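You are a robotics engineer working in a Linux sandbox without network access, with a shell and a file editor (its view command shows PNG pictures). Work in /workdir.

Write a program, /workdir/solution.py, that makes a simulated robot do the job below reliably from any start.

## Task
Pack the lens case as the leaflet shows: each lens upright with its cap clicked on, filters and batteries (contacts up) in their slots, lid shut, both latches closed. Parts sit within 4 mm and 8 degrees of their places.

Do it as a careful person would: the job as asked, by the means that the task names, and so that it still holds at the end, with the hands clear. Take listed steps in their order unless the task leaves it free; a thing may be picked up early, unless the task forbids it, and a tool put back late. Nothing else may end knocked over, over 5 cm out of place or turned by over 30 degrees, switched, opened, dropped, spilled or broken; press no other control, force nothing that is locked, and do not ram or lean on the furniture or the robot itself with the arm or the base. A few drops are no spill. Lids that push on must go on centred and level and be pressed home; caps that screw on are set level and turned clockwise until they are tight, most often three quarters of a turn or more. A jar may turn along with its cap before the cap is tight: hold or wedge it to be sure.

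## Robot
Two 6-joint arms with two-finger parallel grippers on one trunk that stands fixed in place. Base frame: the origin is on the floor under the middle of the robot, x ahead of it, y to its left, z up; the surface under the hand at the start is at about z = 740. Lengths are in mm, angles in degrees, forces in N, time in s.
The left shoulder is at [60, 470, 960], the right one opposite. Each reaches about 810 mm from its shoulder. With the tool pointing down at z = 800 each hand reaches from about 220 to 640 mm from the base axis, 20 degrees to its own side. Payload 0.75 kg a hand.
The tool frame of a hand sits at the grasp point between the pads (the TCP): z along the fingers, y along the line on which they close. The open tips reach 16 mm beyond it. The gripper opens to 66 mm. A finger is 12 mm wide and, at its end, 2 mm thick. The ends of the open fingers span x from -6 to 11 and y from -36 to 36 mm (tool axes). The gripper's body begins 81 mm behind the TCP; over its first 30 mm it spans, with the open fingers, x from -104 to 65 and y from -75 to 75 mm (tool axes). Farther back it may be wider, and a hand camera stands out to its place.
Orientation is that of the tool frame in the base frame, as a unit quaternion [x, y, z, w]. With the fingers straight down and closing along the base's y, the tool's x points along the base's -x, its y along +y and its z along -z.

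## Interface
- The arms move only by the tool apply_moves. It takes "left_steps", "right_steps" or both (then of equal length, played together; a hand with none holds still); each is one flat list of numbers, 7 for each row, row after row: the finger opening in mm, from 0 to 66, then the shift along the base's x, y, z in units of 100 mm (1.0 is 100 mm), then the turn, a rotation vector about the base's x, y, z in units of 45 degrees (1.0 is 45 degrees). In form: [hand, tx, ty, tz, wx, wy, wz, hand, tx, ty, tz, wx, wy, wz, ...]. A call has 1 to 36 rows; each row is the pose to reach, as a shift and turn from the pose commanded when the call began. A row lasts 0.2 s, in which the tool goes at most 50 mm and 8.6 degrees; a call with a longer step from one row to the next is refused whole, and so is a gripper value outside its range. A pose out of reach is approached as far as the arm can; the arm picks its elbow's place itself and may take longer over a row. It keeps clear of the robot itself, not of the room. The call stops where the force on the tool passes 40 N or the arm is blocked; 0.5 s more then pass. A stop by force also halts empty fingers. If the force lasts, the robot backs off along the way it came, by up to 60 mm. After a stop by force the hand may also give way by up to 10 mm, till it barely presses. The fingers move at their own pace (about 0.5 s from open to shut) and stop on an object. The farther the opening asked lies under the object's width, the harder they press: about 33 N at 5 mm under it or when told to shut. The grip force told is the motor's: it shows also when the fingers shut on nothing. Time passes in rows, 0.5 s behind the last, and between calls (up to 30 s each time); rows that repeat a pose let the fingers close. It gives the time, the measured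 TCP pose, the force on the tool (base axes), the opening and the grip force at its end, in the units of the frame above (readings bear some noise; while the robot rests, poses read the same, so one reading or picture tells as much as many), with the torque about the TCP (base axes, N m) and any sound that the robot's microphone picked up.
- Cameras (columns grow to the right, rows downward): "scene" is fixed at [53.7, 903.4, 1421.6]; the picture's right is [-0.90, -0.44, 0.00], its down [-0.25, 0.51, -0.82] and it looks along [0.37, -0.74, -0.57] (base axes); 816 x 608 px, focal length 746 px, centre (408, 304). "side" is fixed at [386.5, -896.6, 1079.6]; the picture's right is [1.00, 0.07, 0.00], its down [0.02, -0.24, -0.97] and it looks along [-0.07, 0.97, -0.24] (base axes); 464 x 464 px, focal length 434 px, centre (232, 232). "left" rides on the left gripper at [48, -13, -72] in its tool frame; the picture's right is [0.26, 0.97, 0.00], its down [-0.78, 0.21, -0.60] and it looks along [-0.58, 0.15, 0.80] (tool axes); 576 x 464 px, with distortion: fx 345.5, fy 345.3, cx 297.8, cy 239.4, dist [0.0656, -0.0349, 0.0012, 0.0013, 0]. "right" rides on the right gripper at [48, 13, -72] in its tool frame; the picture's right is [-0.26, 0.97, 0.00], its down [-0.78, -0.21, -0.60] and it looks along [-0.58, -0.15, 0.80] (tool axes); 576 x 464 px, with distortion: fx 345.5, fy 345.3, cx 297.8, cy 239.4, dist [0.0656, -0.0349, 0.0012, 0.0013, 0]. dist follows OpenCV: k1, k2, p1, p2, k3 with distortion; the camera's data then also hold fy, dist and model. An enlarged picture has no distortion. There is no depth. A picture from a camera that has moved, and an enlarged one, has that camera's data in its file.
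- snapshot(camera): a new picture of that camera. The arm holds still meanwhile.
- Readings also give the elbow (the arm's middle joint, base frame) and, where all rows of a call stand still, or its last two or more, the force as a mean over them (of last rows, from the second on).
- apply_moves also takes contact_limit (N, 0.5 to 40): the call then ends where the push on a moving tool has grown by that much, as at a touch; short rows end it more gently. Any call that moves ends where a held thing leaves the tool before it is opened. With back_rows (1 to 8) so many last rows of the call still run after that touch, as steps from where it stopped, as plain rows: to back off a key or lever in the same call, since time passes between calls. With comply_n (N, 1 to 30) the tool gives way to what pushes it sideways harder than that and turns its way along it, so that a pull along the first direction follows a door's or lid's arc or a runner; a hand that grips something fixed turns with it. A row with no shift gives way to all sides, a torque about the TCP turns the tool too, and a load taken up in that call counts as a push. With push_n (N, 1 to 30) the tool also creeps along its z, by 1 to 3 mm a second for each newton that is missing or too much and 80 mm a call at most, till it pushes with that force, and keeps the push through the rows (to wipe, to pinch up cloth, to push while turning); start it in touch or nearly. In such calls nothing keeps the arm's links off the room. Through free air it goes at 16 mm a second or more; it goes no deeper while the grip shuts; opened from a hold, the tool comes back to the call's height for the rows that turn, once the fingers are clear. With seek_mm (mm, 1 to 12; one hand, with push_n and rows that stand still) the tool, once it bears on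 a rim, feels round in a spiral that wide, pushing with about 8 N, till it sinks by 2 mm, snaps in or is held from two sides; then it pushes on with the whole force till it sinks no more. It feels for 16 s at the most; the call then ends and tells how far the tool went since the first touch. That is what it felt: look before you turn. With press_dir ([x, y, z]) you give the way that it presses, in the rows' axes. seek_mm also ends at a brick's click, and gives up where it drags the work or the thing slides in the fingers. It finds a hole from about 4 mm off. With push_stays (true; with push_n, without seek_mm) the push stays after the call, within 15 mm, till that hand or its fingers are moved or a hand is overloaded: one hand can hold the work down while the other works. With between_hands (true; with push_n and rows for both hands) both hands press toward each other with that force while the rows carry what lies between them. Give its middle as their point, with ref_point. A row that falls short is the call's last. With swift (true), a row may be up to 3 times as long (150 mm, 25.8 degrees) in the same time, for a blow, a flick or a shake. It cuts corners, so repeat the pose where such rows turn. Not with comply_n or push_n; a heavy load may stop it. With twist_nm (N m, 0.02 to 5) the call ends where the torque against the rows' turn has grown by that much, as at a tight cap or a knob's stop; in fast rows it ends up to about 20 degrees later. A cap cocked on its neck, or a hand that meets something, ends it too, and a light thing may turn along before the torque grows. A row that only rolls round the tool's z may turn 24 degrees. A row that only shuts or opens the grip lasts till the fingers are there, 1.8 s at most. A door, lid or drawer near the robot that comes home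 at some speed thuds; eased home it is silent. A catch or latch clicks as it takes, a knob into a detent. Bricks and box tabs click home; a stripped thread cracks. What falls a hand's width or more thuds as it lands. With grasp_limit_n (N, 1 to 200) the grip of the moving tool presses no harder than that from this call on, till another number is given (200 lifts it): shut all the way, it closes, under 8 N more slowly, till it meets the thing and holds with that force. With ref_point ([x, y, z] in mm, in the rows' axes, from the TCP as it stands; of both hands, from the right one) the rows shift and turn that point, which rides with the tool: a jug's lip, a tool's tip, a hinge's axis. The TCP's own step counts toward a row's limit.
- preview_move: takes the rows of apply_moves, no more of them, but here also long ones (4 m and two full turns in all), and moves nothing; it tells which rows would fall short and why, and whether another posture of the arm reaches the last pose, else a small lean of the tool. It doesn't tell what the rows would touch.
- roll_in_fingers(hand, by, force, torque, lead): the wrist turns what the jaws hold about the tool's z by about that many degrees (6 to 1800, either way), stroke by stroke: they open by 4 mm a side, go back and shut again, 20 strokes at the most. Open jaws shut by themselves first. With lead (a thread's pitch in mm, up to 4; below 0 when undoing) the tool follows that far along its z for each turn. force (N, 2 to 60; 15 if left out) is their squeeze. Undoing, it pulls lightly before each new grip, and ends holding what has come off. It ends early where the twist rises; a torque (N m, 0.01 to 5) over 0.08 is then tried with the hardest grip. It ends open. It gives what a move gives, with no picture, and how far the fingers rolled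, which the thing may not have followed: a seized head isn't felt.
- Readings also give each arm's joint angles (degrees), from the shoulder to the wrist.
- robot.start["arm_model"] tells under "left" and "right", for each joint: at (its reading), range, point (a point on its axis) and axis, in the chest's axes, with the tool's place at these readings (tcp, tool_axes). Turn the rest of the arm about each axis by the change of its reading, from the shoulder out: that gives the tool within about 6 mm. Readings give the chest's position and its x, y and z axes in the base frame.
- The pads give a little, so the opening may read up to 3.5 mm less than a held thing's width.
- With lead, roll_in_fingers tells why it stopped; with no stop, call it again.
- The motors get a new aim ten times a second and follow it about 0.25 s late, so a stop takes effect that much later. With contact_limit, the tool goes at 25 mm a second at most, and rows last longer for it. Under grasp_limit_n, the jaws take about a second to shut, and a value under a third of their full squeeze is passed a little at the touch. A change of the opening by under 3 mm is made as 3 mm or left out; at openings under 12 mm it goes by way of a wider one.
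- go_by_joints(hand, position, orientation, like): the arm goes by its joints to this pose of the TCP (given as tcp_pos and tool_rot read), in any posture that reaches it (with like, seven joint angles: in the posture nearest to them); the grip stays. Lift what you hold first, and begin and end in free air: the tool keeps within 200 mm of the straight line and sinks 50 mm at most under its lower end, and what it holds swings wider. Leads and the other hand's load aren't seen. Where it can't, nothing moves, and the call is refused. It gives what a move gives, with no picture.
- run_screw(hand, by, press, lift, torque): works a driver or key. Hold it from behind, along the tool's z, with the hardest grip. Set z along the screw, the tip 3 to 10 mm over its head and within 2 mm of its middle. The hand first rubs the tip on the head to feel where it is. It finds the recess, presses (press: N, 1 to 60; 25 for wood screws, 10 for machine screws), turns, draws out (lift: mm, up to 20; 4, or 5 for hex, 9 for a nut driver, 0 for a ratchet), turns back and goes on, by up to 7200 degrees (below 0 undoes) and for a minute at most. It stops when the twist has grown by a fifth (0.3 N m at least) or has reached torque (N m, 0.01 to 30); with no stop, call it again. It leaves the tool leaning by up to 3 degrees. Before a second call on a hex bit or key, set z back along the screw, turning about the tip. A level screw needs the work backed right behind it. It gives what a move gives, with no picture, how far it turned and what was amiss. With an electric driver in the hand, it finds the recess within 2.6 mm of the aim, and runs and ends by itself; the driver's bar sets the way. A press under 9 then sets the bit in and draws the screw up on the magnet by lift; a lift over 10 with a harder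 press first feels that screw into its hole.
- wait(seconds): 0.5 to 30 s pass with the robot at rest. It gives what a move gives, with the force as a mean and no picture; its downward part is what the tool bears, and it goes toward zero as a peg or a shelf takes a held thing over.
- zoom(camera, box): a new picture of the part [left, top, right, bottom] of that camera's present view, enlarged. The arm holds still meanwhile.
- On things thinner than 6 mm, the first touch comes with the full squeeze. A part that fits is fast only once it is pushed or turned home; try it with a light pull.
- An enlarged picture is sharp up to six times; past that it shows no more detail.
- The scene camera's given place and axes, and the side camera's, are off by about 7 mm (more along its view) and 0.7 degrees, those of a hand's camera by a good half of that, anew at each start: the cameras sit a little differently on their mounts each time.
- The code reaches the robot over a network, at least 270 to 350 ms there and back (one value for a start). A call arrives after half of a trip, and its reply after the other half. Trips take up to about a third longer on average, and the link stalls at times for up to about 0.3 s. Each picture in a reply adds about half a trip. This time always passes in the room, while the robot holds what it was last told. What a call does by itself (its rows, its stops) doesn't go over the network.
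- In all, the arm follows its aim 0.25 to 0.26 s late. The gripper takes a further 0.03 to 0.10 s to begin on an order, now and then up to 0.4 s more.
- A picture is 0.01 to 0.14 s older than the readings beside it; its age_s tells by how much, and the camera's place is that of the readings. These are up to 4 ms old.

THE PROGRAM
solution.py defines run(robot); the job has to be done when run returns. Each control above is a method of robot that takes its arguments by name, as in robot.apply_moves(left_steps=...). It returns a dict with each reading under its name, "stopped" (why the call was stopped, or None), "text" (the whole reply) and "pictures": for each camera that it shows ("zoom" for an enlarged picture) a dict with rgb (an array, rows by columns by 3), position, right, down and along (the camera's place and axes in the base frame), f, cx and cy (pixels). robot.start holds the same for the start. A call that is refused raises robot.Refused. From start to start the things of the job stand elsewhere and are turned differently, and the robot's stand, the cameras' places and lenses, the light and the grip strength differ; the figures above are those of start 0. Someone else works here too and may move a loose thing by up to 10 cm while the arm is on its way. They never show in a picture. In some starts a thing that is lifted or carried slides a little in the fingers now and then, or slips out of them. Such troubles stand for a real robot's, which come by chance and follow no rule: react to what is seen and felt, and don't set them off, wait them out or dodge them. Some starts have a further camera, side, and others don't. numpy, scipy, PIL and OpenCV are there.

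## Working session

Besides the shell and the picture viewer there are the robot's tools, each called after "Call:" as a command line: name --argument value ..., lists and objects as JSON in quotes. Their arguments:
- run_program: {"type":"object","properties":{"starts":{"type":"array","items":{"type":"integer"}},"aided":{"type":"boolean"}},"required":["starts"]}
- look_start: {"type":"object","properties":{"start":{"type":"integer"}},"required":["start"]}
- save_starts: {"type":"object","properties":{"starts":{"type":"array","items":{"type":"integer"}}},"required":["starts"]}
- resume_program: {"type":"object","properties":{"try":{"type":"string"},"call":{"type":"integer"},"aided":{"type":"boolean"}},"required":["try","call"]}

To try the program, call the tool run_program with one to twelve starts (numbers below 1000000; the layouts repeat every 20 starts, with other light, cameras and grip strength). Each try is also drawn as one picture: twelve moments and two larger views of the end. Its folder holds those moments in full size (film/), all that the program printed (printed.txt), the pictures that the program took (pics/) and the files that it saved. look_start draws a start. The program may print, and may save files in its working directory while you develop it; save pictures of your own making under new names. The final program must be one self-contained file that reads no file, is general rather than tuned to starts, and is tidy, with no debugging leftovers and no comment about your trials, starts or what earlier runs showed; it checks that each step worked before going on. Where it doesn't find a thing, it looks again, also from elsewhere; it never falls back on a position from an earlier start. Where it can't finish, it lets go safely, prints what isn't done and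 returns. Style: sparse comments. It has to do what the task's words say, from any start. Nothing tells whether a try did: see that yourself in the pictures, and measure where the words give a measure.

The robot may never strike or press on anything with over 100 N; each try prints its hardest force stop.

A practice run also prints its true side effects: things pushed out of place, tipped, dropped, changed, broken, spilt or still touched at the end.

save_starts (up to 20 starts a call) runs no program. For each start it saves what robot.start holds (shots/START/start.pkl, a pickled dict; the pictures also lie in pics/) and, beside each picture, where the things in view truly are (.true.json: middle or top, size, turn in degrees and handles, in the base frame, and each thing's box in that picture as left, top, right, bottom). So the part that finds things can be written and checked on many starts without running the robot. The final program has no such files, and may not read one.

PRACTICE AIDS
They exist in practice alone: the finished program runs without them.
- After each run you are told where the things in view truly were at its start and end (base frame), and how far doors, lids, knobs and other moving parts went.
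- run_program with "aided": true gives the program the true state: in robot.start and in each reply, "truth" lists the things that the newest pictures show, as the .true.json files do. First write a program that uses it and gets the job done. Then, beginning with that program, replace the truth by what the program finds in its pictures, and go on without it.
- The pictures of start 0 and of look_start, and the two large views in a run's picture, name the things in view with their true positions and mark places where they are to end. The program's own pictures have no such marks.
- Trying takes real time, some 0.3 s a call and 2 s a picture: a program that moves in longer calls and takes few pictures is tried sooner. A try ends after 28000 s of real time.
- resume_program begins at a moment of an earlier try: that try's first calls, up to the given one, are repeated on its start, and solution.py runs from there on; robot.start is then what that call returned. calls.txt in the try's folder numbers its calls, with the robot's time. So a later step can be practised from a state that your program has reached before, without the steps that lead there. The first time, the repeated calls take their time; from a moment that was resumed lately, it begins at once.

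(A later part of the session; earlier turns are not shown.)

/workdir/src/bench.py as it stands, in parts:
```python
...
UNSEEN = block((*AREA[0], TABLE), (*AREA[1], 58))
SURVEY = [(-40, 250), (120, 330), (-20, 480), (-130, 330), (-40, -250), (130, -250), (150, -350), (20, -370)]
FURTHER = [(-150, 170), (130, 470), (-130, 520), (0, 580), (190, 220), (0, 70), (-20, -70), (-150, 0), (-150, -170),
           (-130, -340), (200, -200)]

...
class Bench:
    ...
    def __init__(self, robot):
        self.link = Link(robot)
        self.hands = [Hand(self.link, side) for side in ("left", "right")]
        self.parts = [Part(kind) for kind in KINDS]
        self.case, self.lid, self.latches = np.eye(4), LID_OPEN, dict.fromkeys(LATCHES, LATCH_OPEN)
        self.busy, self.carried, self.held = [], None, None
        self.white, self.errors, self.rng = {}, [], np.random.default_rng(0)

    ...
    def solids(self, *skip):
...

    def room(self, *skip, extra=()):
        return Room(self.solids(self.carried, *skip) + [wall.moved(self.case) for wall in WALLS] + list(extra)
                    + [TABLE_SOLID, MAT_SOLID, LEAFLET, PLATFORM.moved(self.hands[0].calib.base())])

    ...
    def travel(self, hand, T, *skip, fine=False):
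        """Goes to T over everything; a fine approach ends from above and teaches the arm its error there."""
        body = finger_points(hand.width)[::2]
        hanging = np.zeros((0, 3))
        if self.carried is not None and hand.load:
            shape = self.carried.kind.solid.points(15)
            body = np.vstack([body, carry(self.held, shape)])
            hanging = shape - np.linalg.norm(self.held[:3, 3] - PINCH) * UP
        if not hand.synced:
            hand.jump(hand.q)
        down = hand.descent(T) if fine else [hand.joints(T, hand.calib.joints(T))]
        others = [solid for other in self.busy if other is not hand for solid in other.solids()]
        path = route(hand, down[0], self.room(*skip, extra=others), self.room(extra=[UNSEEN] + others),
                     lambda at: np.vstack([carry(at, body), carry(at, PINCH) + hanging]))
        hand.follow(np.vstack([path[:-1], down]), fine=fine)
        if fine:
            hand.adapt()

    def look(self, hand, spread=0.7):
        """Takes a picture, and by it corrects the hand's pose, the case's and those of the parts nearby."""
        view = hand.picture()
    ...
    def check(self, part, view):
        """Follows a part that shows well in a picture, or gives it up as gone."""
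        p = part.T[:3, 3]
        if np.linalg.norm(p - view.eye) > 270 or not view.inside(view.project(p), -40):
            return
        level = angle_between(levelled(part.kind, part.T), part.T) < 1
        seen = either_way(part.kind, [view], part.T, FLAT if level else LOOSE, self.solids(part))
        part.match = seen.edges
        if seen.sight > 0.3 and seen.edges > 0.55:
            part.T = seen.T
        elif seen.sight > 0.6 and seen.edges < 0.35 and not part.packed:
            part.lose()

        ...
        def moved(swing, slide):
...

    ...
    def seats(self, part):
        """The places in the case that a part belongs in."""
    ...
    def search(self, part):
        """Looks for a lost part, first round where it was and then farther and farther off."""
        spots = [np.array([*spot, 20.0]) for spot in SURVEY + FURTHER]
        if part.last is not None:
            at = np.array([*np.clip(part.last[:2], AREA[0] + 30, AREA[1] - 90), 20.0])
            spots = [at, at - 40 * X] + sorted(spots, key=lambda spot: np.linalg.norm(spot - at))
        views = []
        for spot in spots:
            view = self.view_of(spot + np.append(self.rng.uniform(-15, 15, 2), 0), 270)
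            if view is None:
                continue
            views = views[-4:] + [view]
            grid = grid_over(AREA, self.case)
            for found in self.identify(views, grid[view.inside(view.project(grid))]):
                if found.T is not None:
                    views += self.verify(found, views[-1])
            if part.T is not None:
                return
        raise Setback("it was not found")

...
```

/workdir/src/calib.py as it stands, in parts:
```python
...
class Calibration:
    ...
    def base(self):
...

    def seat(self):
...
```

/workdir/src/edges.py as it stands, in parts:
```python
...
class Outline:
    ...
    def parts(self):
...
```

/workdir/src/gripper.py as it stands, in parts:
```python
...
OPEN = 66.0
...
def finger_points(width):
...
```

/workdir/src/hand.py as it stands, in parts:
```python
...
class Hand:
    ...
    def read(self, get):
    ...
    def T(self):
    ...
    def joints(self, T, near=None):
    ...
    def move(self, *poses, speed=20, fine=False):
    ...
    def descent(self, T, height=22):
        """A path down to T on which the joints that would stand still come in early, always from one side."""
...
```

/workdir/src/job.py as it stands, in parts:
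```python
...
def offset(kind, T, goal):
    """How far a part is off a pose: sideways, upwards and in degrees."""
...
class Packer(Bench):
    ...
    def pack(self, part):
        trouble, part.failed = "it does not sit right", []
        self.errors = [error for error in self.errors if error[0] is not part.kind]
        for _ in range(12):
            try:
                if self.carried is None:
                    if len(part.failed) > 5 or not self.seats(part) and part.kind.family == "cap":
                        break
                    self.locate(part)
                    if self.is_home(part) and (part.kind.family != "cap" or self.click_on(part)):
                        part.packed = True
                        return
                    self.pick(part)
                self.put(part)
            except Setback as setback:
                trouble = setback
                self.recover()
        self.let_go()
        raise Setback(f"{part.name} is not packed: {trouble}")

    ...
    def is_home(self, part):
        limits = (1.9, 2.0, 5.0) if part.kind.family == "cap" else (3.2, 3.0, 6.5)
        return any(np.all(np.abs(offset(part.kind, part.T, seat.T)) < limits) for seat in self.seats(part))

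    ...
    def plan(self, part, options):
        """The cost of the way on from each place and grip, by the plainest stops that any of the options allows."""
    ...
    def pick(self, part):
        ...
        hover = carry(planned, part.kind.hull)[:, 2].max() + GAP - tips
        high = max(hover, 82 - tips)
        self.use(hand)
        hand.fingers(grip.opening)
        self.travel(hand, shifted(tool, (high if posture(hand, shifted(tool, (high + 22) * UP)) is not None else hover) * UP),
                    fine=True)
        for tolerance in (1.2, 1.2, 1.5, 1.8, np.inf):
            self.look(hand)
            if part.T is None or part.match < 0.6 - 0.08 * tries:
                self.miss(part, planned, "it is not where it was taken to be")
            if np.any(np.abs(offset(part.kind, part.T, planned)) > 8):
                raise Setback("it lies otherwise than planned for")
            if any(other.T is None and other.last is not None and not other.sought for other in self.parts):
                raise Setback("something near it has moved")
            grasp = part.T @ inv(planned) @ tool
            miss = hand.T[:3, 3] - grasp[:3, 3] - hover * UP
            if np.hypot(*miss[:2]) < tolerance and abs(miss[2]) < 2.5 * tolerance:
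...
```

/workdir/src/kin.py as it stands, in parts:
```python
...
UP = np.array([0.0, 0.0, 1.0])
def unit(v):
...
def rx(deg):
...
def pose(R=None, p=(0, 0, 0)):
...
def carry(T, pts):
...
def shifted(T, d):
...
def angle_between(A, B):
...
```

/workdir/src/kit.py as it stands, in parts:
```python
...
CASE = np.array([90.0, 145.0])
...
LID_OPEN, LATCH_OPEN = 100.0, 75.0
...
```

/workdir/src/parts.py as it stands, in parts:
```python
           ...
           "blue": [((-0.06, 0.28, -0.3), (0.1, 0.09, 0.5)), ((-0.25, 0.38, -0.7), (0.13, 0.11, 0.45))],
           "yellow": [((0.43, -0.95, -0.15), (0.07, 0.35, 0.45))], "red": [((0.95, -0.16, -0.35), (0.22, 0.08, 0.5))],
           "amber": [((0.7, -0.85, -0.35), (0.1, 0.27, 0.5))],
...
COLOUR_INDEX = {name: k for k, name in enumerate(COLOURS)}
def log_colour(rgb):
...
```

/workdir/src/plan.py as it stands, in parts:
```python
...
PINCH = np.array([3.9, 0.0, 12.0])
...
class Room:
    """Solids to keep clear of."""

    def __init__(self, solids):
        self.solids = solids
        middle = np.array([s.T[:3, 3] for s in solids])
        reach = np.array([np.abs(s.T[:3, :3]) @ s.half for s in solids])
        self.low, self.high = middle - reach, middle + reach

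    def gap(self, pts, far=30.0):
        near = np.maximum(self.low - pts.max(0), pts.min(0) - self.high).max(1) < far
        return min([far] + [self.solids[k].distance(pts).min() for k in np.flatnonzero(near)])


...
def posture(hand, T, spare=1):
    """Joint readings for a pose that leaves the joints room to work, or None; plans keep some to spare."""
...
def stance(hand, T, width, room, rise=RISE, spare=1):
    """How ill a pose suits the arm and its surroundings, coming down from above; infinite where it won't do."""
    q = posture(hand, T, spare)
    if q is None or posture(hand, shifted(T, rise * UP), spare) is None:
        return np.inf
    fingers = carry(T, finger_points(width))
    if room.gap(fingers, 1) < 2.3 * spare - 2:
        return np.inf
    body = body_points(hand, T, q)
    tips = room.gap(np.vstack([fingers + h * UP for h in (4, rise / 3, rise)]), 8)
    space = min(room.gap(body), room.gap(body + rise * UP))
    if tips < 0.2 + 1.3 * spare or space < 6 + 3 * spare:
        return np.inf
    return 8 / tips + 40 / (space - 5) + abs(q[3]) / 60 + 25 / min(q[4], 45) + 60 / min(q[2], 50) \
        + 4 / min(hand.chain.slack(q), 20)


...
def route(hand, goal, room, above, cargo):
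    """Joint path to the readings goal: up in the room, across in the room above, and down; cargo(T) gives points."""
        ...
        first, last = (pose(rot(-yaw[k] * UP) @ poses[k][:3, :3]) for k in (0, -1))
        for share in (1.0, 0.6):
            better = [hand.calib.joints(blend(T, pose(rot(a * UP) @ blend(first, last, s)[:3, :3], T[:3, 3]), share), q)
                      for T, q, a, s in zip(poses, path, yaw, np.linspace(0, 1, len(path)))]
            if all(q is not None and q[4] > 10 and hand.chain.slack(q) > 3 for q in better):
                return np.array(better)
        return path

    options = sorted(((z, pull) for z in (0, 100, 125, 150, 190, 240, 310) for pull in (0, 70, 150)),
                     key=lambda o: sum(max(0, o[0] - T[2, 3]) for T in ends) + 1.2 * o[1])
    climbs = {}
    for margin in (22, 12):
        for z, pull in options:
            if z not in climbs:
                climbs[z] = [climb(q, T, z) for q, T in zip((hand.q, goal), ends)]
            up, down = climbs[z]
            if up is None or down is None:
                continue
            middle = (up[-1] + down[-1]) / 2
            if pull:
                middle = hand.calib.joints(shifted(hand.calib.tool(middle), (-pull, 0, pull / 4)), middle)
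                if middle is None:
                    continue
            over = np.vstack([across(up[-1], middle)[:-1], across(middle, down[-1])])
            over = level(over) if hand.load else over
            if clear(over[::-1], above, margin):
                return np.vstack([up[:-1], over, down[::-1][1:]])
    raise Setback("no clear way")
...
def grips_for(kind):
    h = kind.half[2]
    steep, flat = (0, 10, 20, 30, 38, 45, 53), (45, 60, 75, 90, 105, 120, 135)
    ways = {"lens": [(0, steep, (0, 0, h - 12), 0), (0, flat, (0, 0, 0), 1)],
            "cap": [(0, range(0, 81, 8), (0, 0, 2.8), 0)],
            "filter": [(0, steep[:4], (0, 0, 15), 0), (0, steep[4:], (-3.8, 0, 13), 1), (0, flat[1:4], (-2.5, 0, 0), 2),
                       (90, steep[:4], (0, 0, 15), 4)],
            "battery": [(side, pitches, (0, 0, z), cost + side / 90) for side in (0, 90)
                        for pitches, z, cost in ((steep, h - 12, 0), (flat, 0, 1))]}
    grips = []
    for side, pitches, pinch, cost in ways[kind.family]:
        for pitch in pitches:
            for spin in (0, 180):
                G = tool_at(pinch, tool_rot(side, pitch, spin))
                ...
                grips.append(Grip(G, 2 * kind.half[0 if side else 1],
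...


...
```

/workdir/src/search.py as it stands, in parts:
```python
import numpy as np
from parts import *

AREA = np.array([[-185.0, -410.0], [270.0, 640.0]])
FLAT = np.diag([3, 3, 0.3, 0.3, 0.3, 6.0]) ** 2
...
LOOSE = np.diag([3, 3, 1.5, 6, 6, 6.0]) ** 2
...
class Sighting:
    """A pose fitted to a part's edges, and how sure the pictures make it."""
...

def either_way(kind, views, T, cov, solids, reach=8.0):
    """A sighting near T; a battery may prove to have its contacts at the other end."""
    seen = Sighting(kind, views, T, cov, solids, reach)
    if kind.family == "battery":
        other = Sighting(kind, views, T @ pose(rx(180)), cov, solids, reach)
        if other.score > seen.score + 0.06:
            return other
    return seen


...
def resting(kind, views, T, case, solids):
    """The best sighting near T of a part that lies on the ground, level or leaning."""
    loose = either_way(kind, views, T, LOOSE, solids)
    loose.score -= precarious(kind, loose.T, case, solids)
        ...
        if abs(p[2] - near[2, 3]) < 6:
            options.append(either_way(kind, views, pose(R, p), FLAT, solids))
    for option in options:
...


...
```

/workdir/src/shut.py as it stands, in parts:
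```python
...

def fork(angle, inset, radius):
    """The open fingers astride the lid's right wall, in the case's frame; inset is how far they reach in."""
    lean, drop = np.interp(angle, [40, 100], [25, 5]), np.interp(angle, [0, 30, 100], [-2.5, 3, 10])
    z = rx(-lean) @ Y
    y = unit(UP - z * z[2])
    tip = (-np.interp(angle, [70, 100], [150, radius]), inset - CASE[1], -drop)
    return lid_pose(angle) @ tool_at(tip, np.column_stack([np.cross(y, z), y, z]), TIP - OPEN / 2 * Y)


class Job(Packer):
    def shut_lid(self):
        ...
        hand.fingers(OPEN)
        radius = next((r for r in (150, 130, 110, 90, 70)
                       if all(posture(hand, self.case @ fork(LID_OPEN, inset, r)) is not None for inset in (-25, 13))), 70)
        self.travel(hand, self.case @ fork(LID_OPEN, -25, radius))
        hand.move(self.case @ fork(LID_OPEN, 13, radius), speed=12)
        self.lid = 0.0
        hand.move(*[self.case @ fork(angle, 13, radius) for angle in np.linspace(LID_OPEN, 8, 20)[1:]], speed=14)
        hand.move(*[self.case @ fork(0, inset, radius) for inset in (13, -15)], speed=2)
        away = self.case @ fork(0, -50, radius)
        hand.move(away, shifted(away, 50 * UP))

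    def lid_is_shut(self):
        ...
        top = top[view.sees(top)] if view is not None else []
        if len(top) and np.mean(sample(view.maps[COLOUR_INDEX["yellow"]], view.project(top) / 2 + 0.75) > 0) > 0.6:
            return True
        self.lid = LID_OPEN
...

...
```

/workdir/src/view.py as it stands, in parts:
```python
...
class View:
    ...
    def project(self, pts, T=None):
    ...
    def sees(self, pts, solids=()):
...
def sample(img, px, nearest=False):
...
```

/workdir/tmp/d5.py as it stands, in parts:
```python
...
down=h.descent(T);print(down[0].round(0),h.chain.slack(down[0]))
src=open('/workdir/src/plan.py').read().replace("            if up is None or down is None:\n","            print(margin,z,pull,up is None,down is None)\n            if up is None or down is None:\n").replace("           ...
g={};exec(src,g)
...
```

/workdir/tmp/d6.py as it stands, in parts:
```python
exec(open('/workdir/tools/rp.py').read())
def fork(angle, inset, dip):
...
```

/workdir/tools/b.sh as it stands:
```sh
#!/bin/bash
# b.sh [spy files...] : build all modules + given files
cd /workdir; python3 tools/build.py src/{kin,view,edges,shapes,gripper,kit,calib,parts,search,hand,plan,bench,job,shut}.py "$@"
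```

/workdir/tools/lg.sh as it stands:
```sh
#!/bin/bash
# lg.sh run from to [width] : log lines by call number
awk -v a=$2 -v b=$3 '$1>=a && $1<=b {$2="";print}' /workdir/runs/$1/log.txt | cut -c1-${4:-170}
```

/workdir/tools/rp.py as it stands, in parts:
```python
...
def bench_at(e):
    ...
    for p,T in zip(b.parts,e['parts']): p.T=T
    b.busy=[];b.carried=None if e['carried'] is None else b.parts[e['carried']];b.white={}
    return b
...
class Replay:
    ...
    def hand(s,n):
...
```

```bash
cd /workdir; cp -r src old/src4; python3 - <<'E'
import re
def sub(f,a,b,n=1):
    s=open(f).read();assert s.count(a)>=1,(f,a);open(f,'w').write(s.replace(a,b) if n==0 else s.replace(a,b,n))
# lid
sub('src/shut.py','''def fork(angle, inset, radius):
    """The open fingers astride the lid's right wall, in the case's frame; inset is how far they reach in."""
    lean, drop = np.interp(angle, [40, 100], [25, 5]), np.interp(angle, [0, 30, 100], [-2.5, 3, 10])
    z = rx(-lean) @ Y
    y = unit(UP - z * z[2])
    tip = (-np.interp(angle, [70, 100], [150, radius]), inset - CASE[1], -drop)
''','''def fork(angle, inset, first_lean=0):
    """The open fingers astride the lid's right wall, in the case's frame; inset is how far they reach in."""
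    lean, drop = np.interp(angle, [40, 100], [25, first_lean]), np.interp(angle, [0, 30, 100], [-2.5, 3, 10])
    z = rx(-lean) @ Y
    y = unit(UP - z * z[2])
    tip = (-150, inset + OPEN * max(0, z[2]) - CASE[1], -drop)
''')
sub('src/shut.py','''        radius = next((r for r in (150, 130, 110, 90, 70)
                       if all(posture(hand, self.case @ fork(LID_OPEN, inset, r)) is not None for inset in (-25, 13))), 70)
        self.travel(hand, self.case @ fork(LID_OPEN, -25, radius))
        hand.move(self.case @ fork(LID_OPEN, 13, radius), speed=12)
        self.lid = 0.0
        hand.move(*[self.case @ fork(angle, 13, radius) for angle in np.linspace(LID_OPEN, 8, 20)[1:]], speed=14)
        hand.move(*[self.case @ fork(0, inset, radius) for inset in (13, -15)], speed=2)
        away = self.case @ fork(0, -50, radius)
''','''        for lean in (5, -2, -9, -16):
            arc = [self.case @ fork(angle, 13, lean) for angle in np.linspace(LID_OPEN, 8, 20)]
            if all(posture(hand, T) is not None for T in arc):
                break
        self.travel(hand, shifted(arc[0], (-38 - OPEN * max(0, -np.radians(lean))) * self.case[:3, 1]))
        hand.move(arc[0], speed=12)
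        self.lid = 0.0
        hand.move(*arc[1:], speed=14)
        hand.move(*[self.case @ fork(0, inset) for inset in (13, -15)], speed=2)
        away = self.case @ fork(0, -50)
''')
sub('src/shut.py','''        if len(top) and np.mean(sample(view.maps[COLOUR_INDEX["yellow"]], view.project(top) / 2 + 0.75) > 0) > 0.6:
''','''        if len(top) and np.mean(log_colour(sample(view.img, view.project(top)))[:, 1] < -0.55) > 0.6:
''')
sub('src/parts.py','''"yellow": [((0.43, -0.95, -0.15), (0.07, 0.35, 0.45))], "red"''','''"yellow": [((0.43, -0.95, -0.15), (0.07, 0.35, 0.45)), ((0.24, -1.05, 0.05), (0.07, 0.3, 0.15))],
           "red"''')
# battery
sub('src/search.py','''def either_way(kind, views, T, cov, solids, reach=8.0):
    """A sighting near T; a battery may prove to have its contacts at the other end."""
    seen = Sighting(kind, views, T, cov, solids, reach)
    if kind.family == "battery":
        other = Sighting(kind, views, T @ pose(rx(180)), cov, solids, reach)
        if other.score > seen.score + 0.06:
            return other
    return seen
''','''def contact_votes(views, T, solids):
    """For a battery at T, the plain views of its ends that speak for its contacts being at +z, less those against."""
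    votes = 0
    for view, (sign, end) in product(views, ((1, T), (-1, T @ pose(rx(180))))):
        stripes, beside = (carry(end, list(product(xs, np.arange(-10.5, 11, 0.75), [28]))) for xs in ((-2.5, 0, 2.5), (-7, 7)))
        ray = view.eye - stripes.mean(0)
        if unit(ray) @ end[:3, 2] > 0.4 and np.linalg.norm(ray) < 350 and view.sees(stripes, solids).all():
            stripes, beside = (sample(view.img, view.project(P)) @ (0.5, 0.5, -1) for P in (stripes, beside))
            gold = np.percentile(stripes, 85) - np.median(beside)
            votes += sign * (int(gold > 14) - int(gold < 5))
    return votes


def either_way(kind, views, T, cov, solids, reach=8.0, unsure=False):
    """A sighting near T; a battery may prove to have its contacts at the other end."""
    seen = Sighting(kind, views, T, cov, solids, reach)
    if kind.family == "battery":
        votes = contact_votes(views, seen.T, solids)
        if votes < 0 or unsure and votes == 0:
            other = Sighting(kind, views, seen.T @ pose(rx(180)), cov, solids, reach)
            if other.edges > 0.6 and contact_votes(views, other.T, solids) > 0 or unsure and other.score > seen.score + 0.03:
                return other
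    return seen
''')
sub('src/search.py','import numpy as np\n','import numpy as np\nfrom itertools import product\n')
sub('src/search.py','loose = either_way(kind, views, T, LOOSE, solids)','loose = either_way(kind, views, T, LOOSE, solids, unsure=True)')
sub('src/search.py','options.append(either_way(kind, views, pose(R, p), FLAT, solids))','options.append(either_way(kind, views, pose(R, p), FLAT, solids, unsure=True))')
sub('src/plan.py','''                        for pitches, z, cost in ((steep, h - 12, 0), (flat, 0, 1))]}''','''                        for pitches, z, cost in ((steep, h - 12, 0), (flat, 0, 1))] + [(0, (127, 135, 142), (0, 0, 12 - h), 3)]}''')
# routes
sub('src/plan.py','''    """Solids to keep clear of."""

    def __init__(self, solids):
        self.solids = solids
''','''    """Solids to keep clear of, and poses of the tool that there is no way to."""

    def __init__(self, solids, barred=()):
        self.solids, self.barred = solids, barred
''')
sub('src/plan.py','''    fingers = carry(T, finger_points(width))
    if room.gap''','''    if any(angle_between(T, other) < 20 and np.linalg.norm(T[:2, 3] - other[:2, 3]) < 15 for other in room.barred):
        return np.inf
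    fingers = carry(T, finger_points(width))
    if room.gap''')
sub('src/plan.py','''    options = sorted(((z, pull) for z in (0, 100, 125, 150, 190, 240, 310) for pull in (0, 70, 150)),
                     key=lambda o: sum(max(0, o[0] - T[2, 3]) for T in ends) + 1.2 * o[1])
    climbs = {}
    for margin in (22, 12):
        for z, pull in options:
''','''    options = sorted(((z, pull) for z in (0, 100, 125, 150, 190, 240, 310) for pull in (0, 70, 150)),
                     key=lambda o: sum(max(0, o[0] - T[2, 3]) for T in ends) + 1.2 * o[1])
    climbs, rng = {}, np.random.default_rng(0)
    for margin, detour in [(22, 0), (12, 0)] + [(10, 1)] * 6:
        for z, pull in options:
''')
sub('src/plan.py','''            middle = (up[-1] + down[-1]) / 2
''','''            middle = (up[-1] + down[-1]) / 2 + detour * rng.normal(size=6) * (12, 10, 15, 8, 10, 50)
''')
sub('src/bench.py','''PLATFORM.moved(self.hands[0].calib.base())])''','''PLATFORM.moved(self.hands[0].calib.base())], self.barred)''')
sub('src/bench.py','''self.white, self.errors, self.rng = {}, [], np.random.default_rng(0)''','''self.white, self.errors, self.barred, self.rng = {}, [], [], np.random.default_rng(0)''')
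sub('src/bench.py','''        down = hand.descent(T) if fine else [hand.joints(T, hand.calib.joints(T))]
        others = [solid for other in self.busy if other is not hand for solid in other.solids()]
        path = route(hand, down[0], self.room(*skip, extra=others), self.room(extra=[UNSEEN] + others),
                     lambda at: np.vstack([carry(at, body), carry(at, PINCH) + hanging]))
''','''        others = [solid for other in self.busy if other is not hand for solid in other.solids()]
        try:
            down = hand.descent(T) if fine else [hand.joints(T, hand.calib.joints(T))]
            path = route(hand, down[0], self.room(*skip, extra=others), self.room(extra=[UNSEEN] + others),
                         lambda at: np.vstack([carry(at, body), carry(at, PINCH) + hanging]))
        except Setback:
            self.barred.append(T)
            raise
''')
sub('src/job.py','''        trouble, part.failed = "it does not sit right", []
''','''        trouble, part.failed, self.barred = "it does not sit right", [], []
''')
sub('tools/rp.py','b.white={}','b.white={};b.errors=[];b.barred=[]')
E
bash tools/lg.sh 026_start14 521 556 200; bash tools/lg.sh 026_start14 140 185 200
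```

```text
521  look r 249 d0.5/0.1 case[-0.2, -0.3, 0.1] yc0.86/0.3/0.9 rc0.82/0.5/0.7 gf0.75/0.2/0.5 b0.79/0.0/0.8 b0.68/-0.1/0.6
521  inspect ['blue filter', 'battery'] [(np.float64(0.68), np.float64(0.6)), (np.float64(0.82), np.float64(0.9)), (np.float64(0.8), np.float64(0.9)), (np.float64(0.83), np.float64(1.7)), (np.float64(
521  PACK blue filter None true [-50.0, 69.0, 33.0] t0
521  search battery None true [-49.0, -101.0, 36.0] t180 [ -49.42975891 -100.43105084 36.17286104]
522  travel r [-32.9, -109.8, 199.5] h80 t15 s0 miss [-0.1, 0.5, 1.1] cpu 0.0
523  look r 192 d0.3/0.1 case[-0.2, -0.5, 0.1] rc0.91/0.3/0.9 b0.92/0.1/0.6 b0.87/-0.0/0.5
523  identify blue filter None true [-50.0, 69.0, 33.0] t0
523  identify battery [-10.8, -126.9, 61.8] t85.1 true [-49.0, -101.0, 36.0] t180
524  travel r [-10.2, -177.6, 176.8] h80 t35 s0 miss [-0.0, -0.4, 1.1] cpu 0.0
525  look r 214 d0.4/0.1 case[-0.1, -0.4, 0.2] rc0.80/0.4/1.0
526  travel r [-71.7, -104.1, 199.5] h100 t15 s0 miss [2.3, -0.7, 1.1] cpu 0.0
527  look r 207 d0.2/0.1 case[-0.0, -0.5, 0.1] yc0.65/0.0/0.3 rc0.81/0.4/0.6 b0.88/-0.1/0.7 b0.82/-0.2/0.6
527  identify blue filter None true [-50.0, 69.0, 33.0] t0
527  identify battery [-49.4, -100.6, 36.3] t179.9 true [-49.0, -101.0, 36.0] t180
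528  travel r [-6.9, -155.7, 140.9] h120 t45 s0 miss [-0.3, -0.3, 1.2] cpu 0.0
529  look r 157 d0.2/0.2 case[-0.1, -0.3, 0.1] yl0.82/0.0/0.2 yc0.79/0.0/0.5 rc0.75/0.0/0.6 b0.95/0.3/0.6 b0.77/0.2/0.4
529  search blue filter None true [-50.0, 69.0, 33.0] t0 [-48.13660508 69.12428035 32.60727677]
530  travel r [-42.4, 46.2, 196.5] h80 t25 s0 miss [2.1, -1.1, 2.8] cpu 0.0
531  look r 229 d0.1/0.1 case[0.1, -0.2, 0.0] gc0.82/0.3/1.0 bc0.78/0.0/0.5 yc0.65/0.0/0.3 af0.79/0.3/0.4 gf0.74/0.1/0.4
531  identify blue filter [-50.2, 70.7, 29.6] t2.5 true [-50.0, 69.0, 33.0] t0
533  travel r [-119.2, 61.4, 134.2] h0 t45 s0 miss [3.6, 1.4, 7.9] cpu 0.0
534  look r 287 d0.1/0.1 case[0.0, -0.2, 0.1] gl0.80/0.0/0.2 bl0.82/0.0/0.2 gc0.83/0.6/0.8 bc0.53/0.0/0.2 af0.84/0.3/0.5 gf0.71/0.2/0.4 b0.89/0.2/0.6
534  pick blue filter [-50.6, 70.8, 29.5] t2.6 true [-50.0, 69.0, 33.0] t0
534  plan 21 options 1 places cpu 0.0
535  travel r [-80.0, -420.0, 260.0] h0 t10 s180 miss [-0.3, 1.0, 1.6] cpu 0.0
536  fingers 21 -> 20.4 at [-81.3, 418.3, 260.5]
538  travel l [-54.8, 69.6, 98.5] h77 t3 s0 miss [-0.7, -2.4, 0.4] cpu 0.0
539  look l 79 d0.3/0.1 case[0.0, -0.3, 0.0] af0.75/0.1/0.4 bf0.83/0.5/0.4 gf0.78/0.0/0.3 b0.83/0.3/0.3 b0.60/0.3/0.2
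540  hop miss [-0.6, -0.7, -0.6] bias [-0.2, 0.1, 0.0, 0.2, -0.2, -0.0]
541  look l 55 d0.1/0.0 case[0.1, -0.4, 0.0] af0.88/-0.1/0.3 bf0.73/0.1/0.4 gf0.74/0.1/0.3
543  fingers 0 -> 5.9 at [-54.2, 71.4, 56.9]
545  look l 50 d0.9/0.1 case[-0.0, -0.5, -0.0] bf0.75/0.0/0.6 bf0.75/0.0/0.6 bf0.78/0.3/0.6 bf0.81/0.0/0.6 bf0.45/0.0/0.6 bf0.52/0.0/0.5 bf0.77/0.3/0.6 bf0.77/0.3/0.6 w5.9 n27 blue filter [-49.0, 67.8
545  put at [-50.1, 69.7, 33.0] [-0.0, -0.0, 1.0] depth 32.0
546  travel l [-53.6, 70.3, 107.2] h-153 t3 s180 miss [0.2, 0.1, -0.5] cpu 0.0
547  look l 56 d0.9/0.1 case[-0.1, -0.4, -0.0] bf0.83/0.4/0.6 bf0.83/0.3/0.6 bf0.83/0.3/0.6 bf0.81/0.4/0.6 bf0.54/0.2/0.6 bf0.53/0.3/0.5 bf0.84/0.3/0.6 bf0.82/0.3/0.6 w5.9 n25 blue filter [-49.8, 69.9
548  hop miss [-0.4, -0.2, -0.7] bias [-0.2, 0.1, -0.0, 0.2, -0.1, -0.2]
549  look l 56 d0.2/0.0 case[-0.1, -0.5, -0.0] bf0.74/0.4/0.6 bf0.74/0.4/0.6 bf0.54/0.2/0.6 bf0.74/0.4/0.6 bf0.52/0.2/0.6 bf0.47/0.4/0.5 bf0.73/0.3/0.6 bf0.53/0.3/0.6 w5.9 n25 blue filter [-50.6, 69.5
552  press [-0.0, -0.0, -2.5] off [-1.5, 0.4, -3.0] force [-0.2, -0.1, 2.3]
553  fingers 21 -> 21.1 at [-55.5, 70.6, 57.0]
555  look l 73 d0.3/0.1 case[-0.1, -0.5, -0.0] af0.85/0.1/0.4 gf0.83/0.1/0.3 b0.76/0.3/0.3 b0.64/0.3/0.2
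555  confirm e0.69 off [0.6, -0.4, 1.3] blue filter [-50.4, 70.3, 33.0] t0.0 true [-51.0, 70.0, 33.0] t0
555  DONE blue filter [-50.4, 70.3, 33.0] t0.0 true [-51.0, 70.0, 33.0] t0
555  PACK battery [-49.3, -100.8, 36.5] t179.8 true [-49.0, -101.0, 36.0] t180
555  pick battery [-49.3, -100.8, 36.5] t179.8 true [-49.0, -101.0, 36.0] t180
555  SETBACK ('no hand can bring it to its seat', ['pack', 'pick', 'choose_grip'])
140  look l 0 d0.0/0.0 case[-0.1, -0.2, 0.2] bc0.89/0.7/1.0
140  confirm e0.76 off [0.7, 0.2, 0.4] red lens [27.7, -101.2, 42.0] t0.1 true [27.0, -101.0, 42.0] t0
140  DONE red lens [27.7, -101.2, 42.0] t0.1 true [27.0, -101.0, 42.0] t0
140  PACK green cap None true [-117.0, -392.0, 5.0] t0
140  search green cap None true [-117.0, -392.0, 5.0] t0 None
142  travel l [-43.5, 229.9, 204.4] h160 t15 s0 miss [-0.3, 0.9, -2.4] cpu 0.0
143  look l 368 d0.4/0.1 case[0.1, -0.1, 0.0] b0.95/0.7/1.0 b0.92/0.6/1.0 b0.68/0.6/0.8 b0.61/0.6/0.7
143  identify green cap None true [-117.0, -392.0, 5.0] t0
144  travel l [103.6, 300.5, 204.4] h180 t15 s0 miss [0.1, 0.3, -1.4] cpu 0.0
145  look l 194 d0.4/0.1 case[0.1, 0.0, 0.0]
145  identify green cap None true [-117.0, -392.0, 5.0] t0
146  travel l [22.1, 488.4, 202.0] h-160 t25 s0 miss [0.1, -0.3, -2.4] cpu 0.0
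147  look l 63 d0.3/0.1 case[0.1, 0.0, 0.0]
147  identify green cap None true [-117.0, -392.0, 5.0] t0
148  travel l [-104.3, 312.8, 202.0] h160 t25 s0 miss [-0.1, 1.1, -1.2] cpu 0.0
149  look l 294 d0.5/0.1 case[0.2, -0.0, 0.0] b0.89/0.6/0.9 b0.85/0.4/0.9
149  identify green cap None true [-117.0, -392.0, 5.0] t0
150  travel l [-80.0, 420.0, 260.0] h0 t10 s180 miss [0.2, 1.2, -0.5] cpu 0.0
151  travel r [-47.1, -224.7, 199.5] h-140 t15 s0 miss [1.2, 0.2, 0.5] cpu 0.0
152  look r 274 d0.8/0.1 case[0.0, -0.3, 0.0] af0.83/0.6/0.7 gf0.79/0.6/0.7
152  identify green cap None true [-117.0, -392.0, 5.0] t0
153  travel r [106.4, -261.1, 197.0] h-160 t5 s0 miss [-0.3, 1.8, 2.4] cpu 0.0
154  look r 157 d0.4/0.1 case[-0.0, -0.1, 0.0]
154  identify green cap None true [-117.0, -392.0, 5.0] t0
155  travel r [131.0, -349.1, 197.0] h180 t5 s0 miss [0.6, 1.4, -1.3] cpu 0.0
156  look r 86 d0.1/0.1 case[-0.0, -0.1, 0.0]
156  identify green cap None true [-117.0, -392.0, 5.0] t0
157  travel r [52.4, -354.6, 196.5] h-160 t25 s0 miss [0.5, 0.1, -1.6] cpu 0.0
158  look r 166 d0.4/0.1 case[-0.0, -0.1, 0.0]
158  identify green cap None true [-117.0, -392.0, 5.0] t0
159  travel r [-80.0, -420.0, 260.0] h0 t10 s180 miss [0.1, 1.4, 1.9] cpu 0.0
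160  travel l [-150.7, 161.5, 204.4] h140 t15 s0 miss [0.6, 1.6, -2.1] cpu 0.0
161  look l 382 d0.4/0.1 case[-0.0, -0.1, -0.0]
161  identify green cap None true [-117.0, -392.0, 5.0] t0
162  travel l [135.6, 457.9, 204.4] h-120 t15 s0 miss [-0.8, 0.7, -1.8] cpu 0.0
163  look l 19 d0.0/0.0 case[-0.0, -0.1, -0.0]
163  identify green cap None true [-117.0, -392.0, 5.0] t0
164  travel l [-111.4, 504.7, 202.0] h-160 t25 s0 miss [-0.6, -0.3, -1.0] cpu 0.0
165  look l 25 d0.0/0.0 case[-0.0, -0.1, -0.0]
165  identify green cap None true [-117.0, -392.0, 5.0] t0
166  travel l [12.7, 571.3, 204.4] h-140 t15 s0 miss [-0.1, -0.2, -1.4] cpu 0.0
167  look l 1 d0.0/0.0 case[-0.0, -0.1, -0.0]
167  identify green cap None true [-117.0, -392.0, 5.0] t0
168  travel l [163.2, 239.0, 201.1] h120 t5 s0 miss [0.1, 2.0, -6.2] cpu 0.0
169  look l 92 d0.3/0.2 case[-0.0, -0.1, -0.0]
169  identify green cap None true [-117.0, -392.0, 5.0] t0
170  travel l [-0.3, 84.4, 204.4] h100 t15 s0 miss [1.4, 2.2, -1.5] cpu 0.0
171  look l 338 d0.3/0.0 case[0.1, -0.1, 0.0] gl0.77/0.0/0.8 bl0.77/0.1/0.8
171  identify green cap None true [-117.0, -392.0, 5.0] t0
172  travel l [-43.8, -50.5, 202.0] h0 t25 s0 miss [1.7, 1.3, -2.8] cpu 0.0
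173  look l 221 d0.4/0.0 case[0.2, -0.1, -0.0] bl0.82/0.1/0.5 yl0.83/0.1/0.7 rl0.82/0.3/0.8
173  identify green cap None true [-117.0, -392.0, 5.0] t0
174  travel l [-109.7, 11.6, 201.1] h0 t5 s0 miss [-0.1, 0.2, -4.7] cpu 0.0
175  look l 103 d0.3/0.1 case[0.3, -0.1, 0.0]
175  identify green cap None true [-117.0, -392.0, 5.0] t0
176  travel l [-80.0, 420.0, 260.0] h0 t10 s180 miss [-0.6, 0.4, -0.7] cpu 0.0
177  travel r [-173.1, -154.7, 199.5] h-120 t15 s0 miss [-0.1, 1.7, 0.0] cpu 0.0
178  look r 326 d0.4/0.1 case[-0.0, 0.1, -0.0]
178  identify green cap None true [-117.0, -392.0, 5.0] t0
179  travel r [-113.8, -313.4, 196.5] h-140 t25 s0 miss [0.3, 1.7, 0.9] cpu 0.0
180  look r 202 d0.9/0.1 case[0.0, -0.2, 0.0] bf0.78/0.6/0.6
180  identify green cap [-116.9, -391.7, 5.6] t0.0 true [-117.0, -392.0, 5.0] t0
181  travel r [-132.2, -399.5, 130.1] h-120 t5 s0 miss [-0.1, 0.8, 1.3] cpu 0.0
182  look r 203 d1.6/0.1 case[-0.1, 0.0, -0.0] af0.84/0.4/0.7 bf0.92/0.5/0.7
182  pick green cap [-117.2, -391.7, 5.5] t0.1 true [-117.0, -392.0, 5.0] t0
182  plan 14 options 1 places cpu 0.3
183  fingers 58 -> 58.1 at [-130.6, -399.0, 131.5]
184  travel r [-108.2, -395.2, 96.1] h159 t32 s0 miss [-0.8, 1.3, -1.0] cpu 0.0
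185  look r 35 d0.7/0.1 case[-0.1, 0.0, -0.0] gc0.85/0.8/1.0 bf0.79/0.0/0.3
```

```bash
cd /workdir; python3 - <<'E'
def sub(f,a,b,n=1):
    s=open(f).read();assert s.count(a)>=1,(f,a);open(f,'w').write(s.replace(a,b) if n==0 else s.replace(a,b,n))
sub('src/job.py','''        return any(np.all(np.abs(offset(part.kind, part.T, seat.T)) < limits) for seat in self.seats(part))''',
'''        offsets = [offset(part.kind, part.T, seat.T) for seat in self.seats(part)]
        return any(np.all(np.less(off, limits)) and off[1] > -5 for off in offsets)''')
sub('src/job.py','part.match < 0.6 - 0.08 * tries','part.match < 0.6 - 0.08 * (tries + (part.kind.family == "lens"))')
sub('src/bench.py','seen.sight > 0.3 and seen.edges > 0.55','seen.sight > 0.3 and seen.edges > 0.52')
sub('src/bench.py','(150, -350), (20, -370)]','(150, -350), (20, -370),\n          (-130, -340)]')
sub('src/bench.py','''(-150, -170),
           (-130, -340), (200, -200)]''','''(-150, -170),
           (200, -200)]''')
sub('src/bench.py','for spot in SURVEY + FURTHER]','for spot in FURTHER + SURVEY[::-1]]')
E
sed -n 10,14p src/bench.py; python3 tmp/d5.py 2>&1 | tail -2; cat tmp/b9.py; bash tools/b.sh exp/spy.py
```

```text
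SURVEY = [(-40, 250), (120, 330), (-20, 480), (-130, 330), (-40, -250), (130, -250), (150, -350), (20, -370),
          (-130, -340)]
FURTHER = [(-150, 170), (130, 470), (-130, 520), (0, 580), (190, 220), (0, 70), (-20, -70), (-150, 0), (-150, -170),
           (200, -200)]

22 190 70 False False
    [(26, 30), (26, 30), (27, 30), (31, 30), (34, 30), (36, 30), (33, 27), (31, 27), (28, 30), (25, 30), (20, 30)]
exec(open('/workdir/tools/rp.py').read())
for run in sys.argv[1:]:
    R=Replay(run);ns=[n for n in R.L if 17<n<37][-8:];b=R.b;b.errors=[]
    for p in b.parts: p.T=None
    views=[view_at(run,R.L[n]) for n in ns];grid=grid_over(AREA,b.case);t=time.time();sc={}
    import search,bench
    def spy(*a):
        f=search.identify(*a);sc.update({tuple(s.T[:3,3]):s.score for s in f});return f
    bench.identify=spy
    b.identify(views,grid[grid[:,2]<FOAM]);tr=truth_at(run,ns[-1])
    alltr=[t for n in ns for t in truth_at(run,n)];out=[]
    for p in b.parts:
        if p.T is None: out.append(p.name+' NONE');continue
        t=min((t for t in alltr if t['kind'] is p.kind),key=lambda t:np.linalg.norm(t['p']-p.T[:3,3]))
        d=np.linalg.norm(t['p']-p.T[:3,3]);tl=np.degrees(np.arccos(np.clip(p.T[2,2],-1,1)));dt=abs(tl-t['tilt'])
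        if p.kind.family=='filter': dt=0
        if d>1.8 or dt>3 or sc[tuple(p.T[:3,3])]<0.85: out.append(f"{p.name} d{d:.1f} dt{dt:.0f} s{sc[tuple(p.T[:3,3])]:.2f}")
    print(run,out,flush=True)
```

```bash
cd /workdir; timeout 550 python3 tmp/b9.py 026_start0 026_start2 026_start4 026_start5 026_start7 026_start12 026_start14 026_start18 025_start6 025_start11
```

```text
026_start0 []
026_start2 ['yellow cap NONE']
026_start4 []
026_start5 []
026_start7 []
026_start12 []
026_start14 ['green cap NONE', 'blue filter d13.1 dt0 s1.02']
026_start18 []
025_start6 []
025_start11 ['blue lens d2.1 dt5 s0.86']
```

```bash
cd /workdir; grep -E 'identify (blue filter|yellow cap)' runs/026_start14/log.txt runs/026_start2/log.txt | cut -c1-170 | uniq -f4 | head; bash tools/lg.sh 026_start14 331 345 200
```

```text
runs/026_start14/log.txt:  38     86   identify yellow cap [176.6, -274.6, 1.4] t19.6 true [176.0, -275.0, 2.0] t20
runs/026_start14/log.txt:  38     86   identify blue filter [-74.9, -314.5, 26.9] t0.1 true [-75.0, -315.0, 27.0] t0
runs/026_start14/log.txt: 523   1186   identify blue filter None true [-50.0, 69.0, 33.0] t0
runs/026_start14/log.txt: 531   1203   identify blue filter [-50.2, 70.7, 29.6] t2.5 true [-50.0, 69.0, 33.0] t0
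runs/026_start2/log.txt:  38     85   identify yellow cap [167.9, -209.7, 4.8] t29.6 true [168.0, -210.0, 5.0] t31
runs/026_start2/log.txt:  38     85   identify blue filter [-74.8, -314.7, 27.0] t0.2 true [-75.0, -315.0, 27.0] t0
331  look r 158 d0.1/0.0 case[-0.3, -0.2, -0.1] gc0.89/0.6/0.8 b0.94/0.7/1.0 b0.76/0.5/1.0 b0.88/0.7/0.6 b0.76/0.5/0.5
331  confirm e0.82 off [2.6, -0.5, 5.9] amber filter [-50.5, 109.2, 32.5] t5.9 true [-50.0, 111.0, 33.0] t0
331  DONE amber filter [-50.5, 109.2, 32.5] t5.9 true [-50.0, 111.0, 33.0] t0
331  PACK blue filter [-75.0, -315.2, 26.8] t0.2 true [-75.0, -315.0, 27.0] t0
331  pick blue filter [-75.0, -315.2, 26.8] t0.2 true [-75.0, -315.0, 27.0] t0
331  plan 21 options 1 places cpu 0.0
332  fingers 64 -> 64.0 at [-48.6, 108.9, 97.7]
334  travel r [-75.0, -314.7, 100.2] h-89 t20 s180 miss [-0.9, -0.3, -0.9] cpu 0.1
335  look r 62 d0.3/0.1 case[-0.3, -0.2, -0.1] bf0.90/0.1/0.7
336  hop miss [-1.5, -1.1, -0.5] bias [-0.2, -0.0, 0.3, 0.1, -0.2, 0.1]
337  look r 48 d0.4/0.0 case[-0.3, -0.2, -0.1] bf0.90/0.1/0.7
338  hop miss [-1.2, -1.1, -0.4] bias [-0.1, -0.1, 0.3, -0.1, -0.2, 0.2]
339  look r 48 d0.1/0.0 case[-0.3, -0.2, -0.1] bf0.91/0.1/0.7
340  hop miss [-0.5, -1.0, 0.1] bias [-0.1, -0.0, 0.2, 0.0, -0.2, 0.2]
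341  look r 49 d0.2/0.0 case[-0.3, -0.2, -0.1] bf0.91/0.1/0.7
343  fingers 0 -> 49.2 at [-75.3, -316.4, 53.6]
345  look r 42 d0.3/0.1 case[-0.3, -0.2, -0.1] bf0.95/0.5/0.8 w49.2 n1 blue filter [-75.3, -314.4, 76.0] t0.7 true [-75.0, -314.0, 77.0] t0
345  put at [-50.2, 69.8, 33.0] [-0.0, -0.0, 1.0] depth 32.0
```

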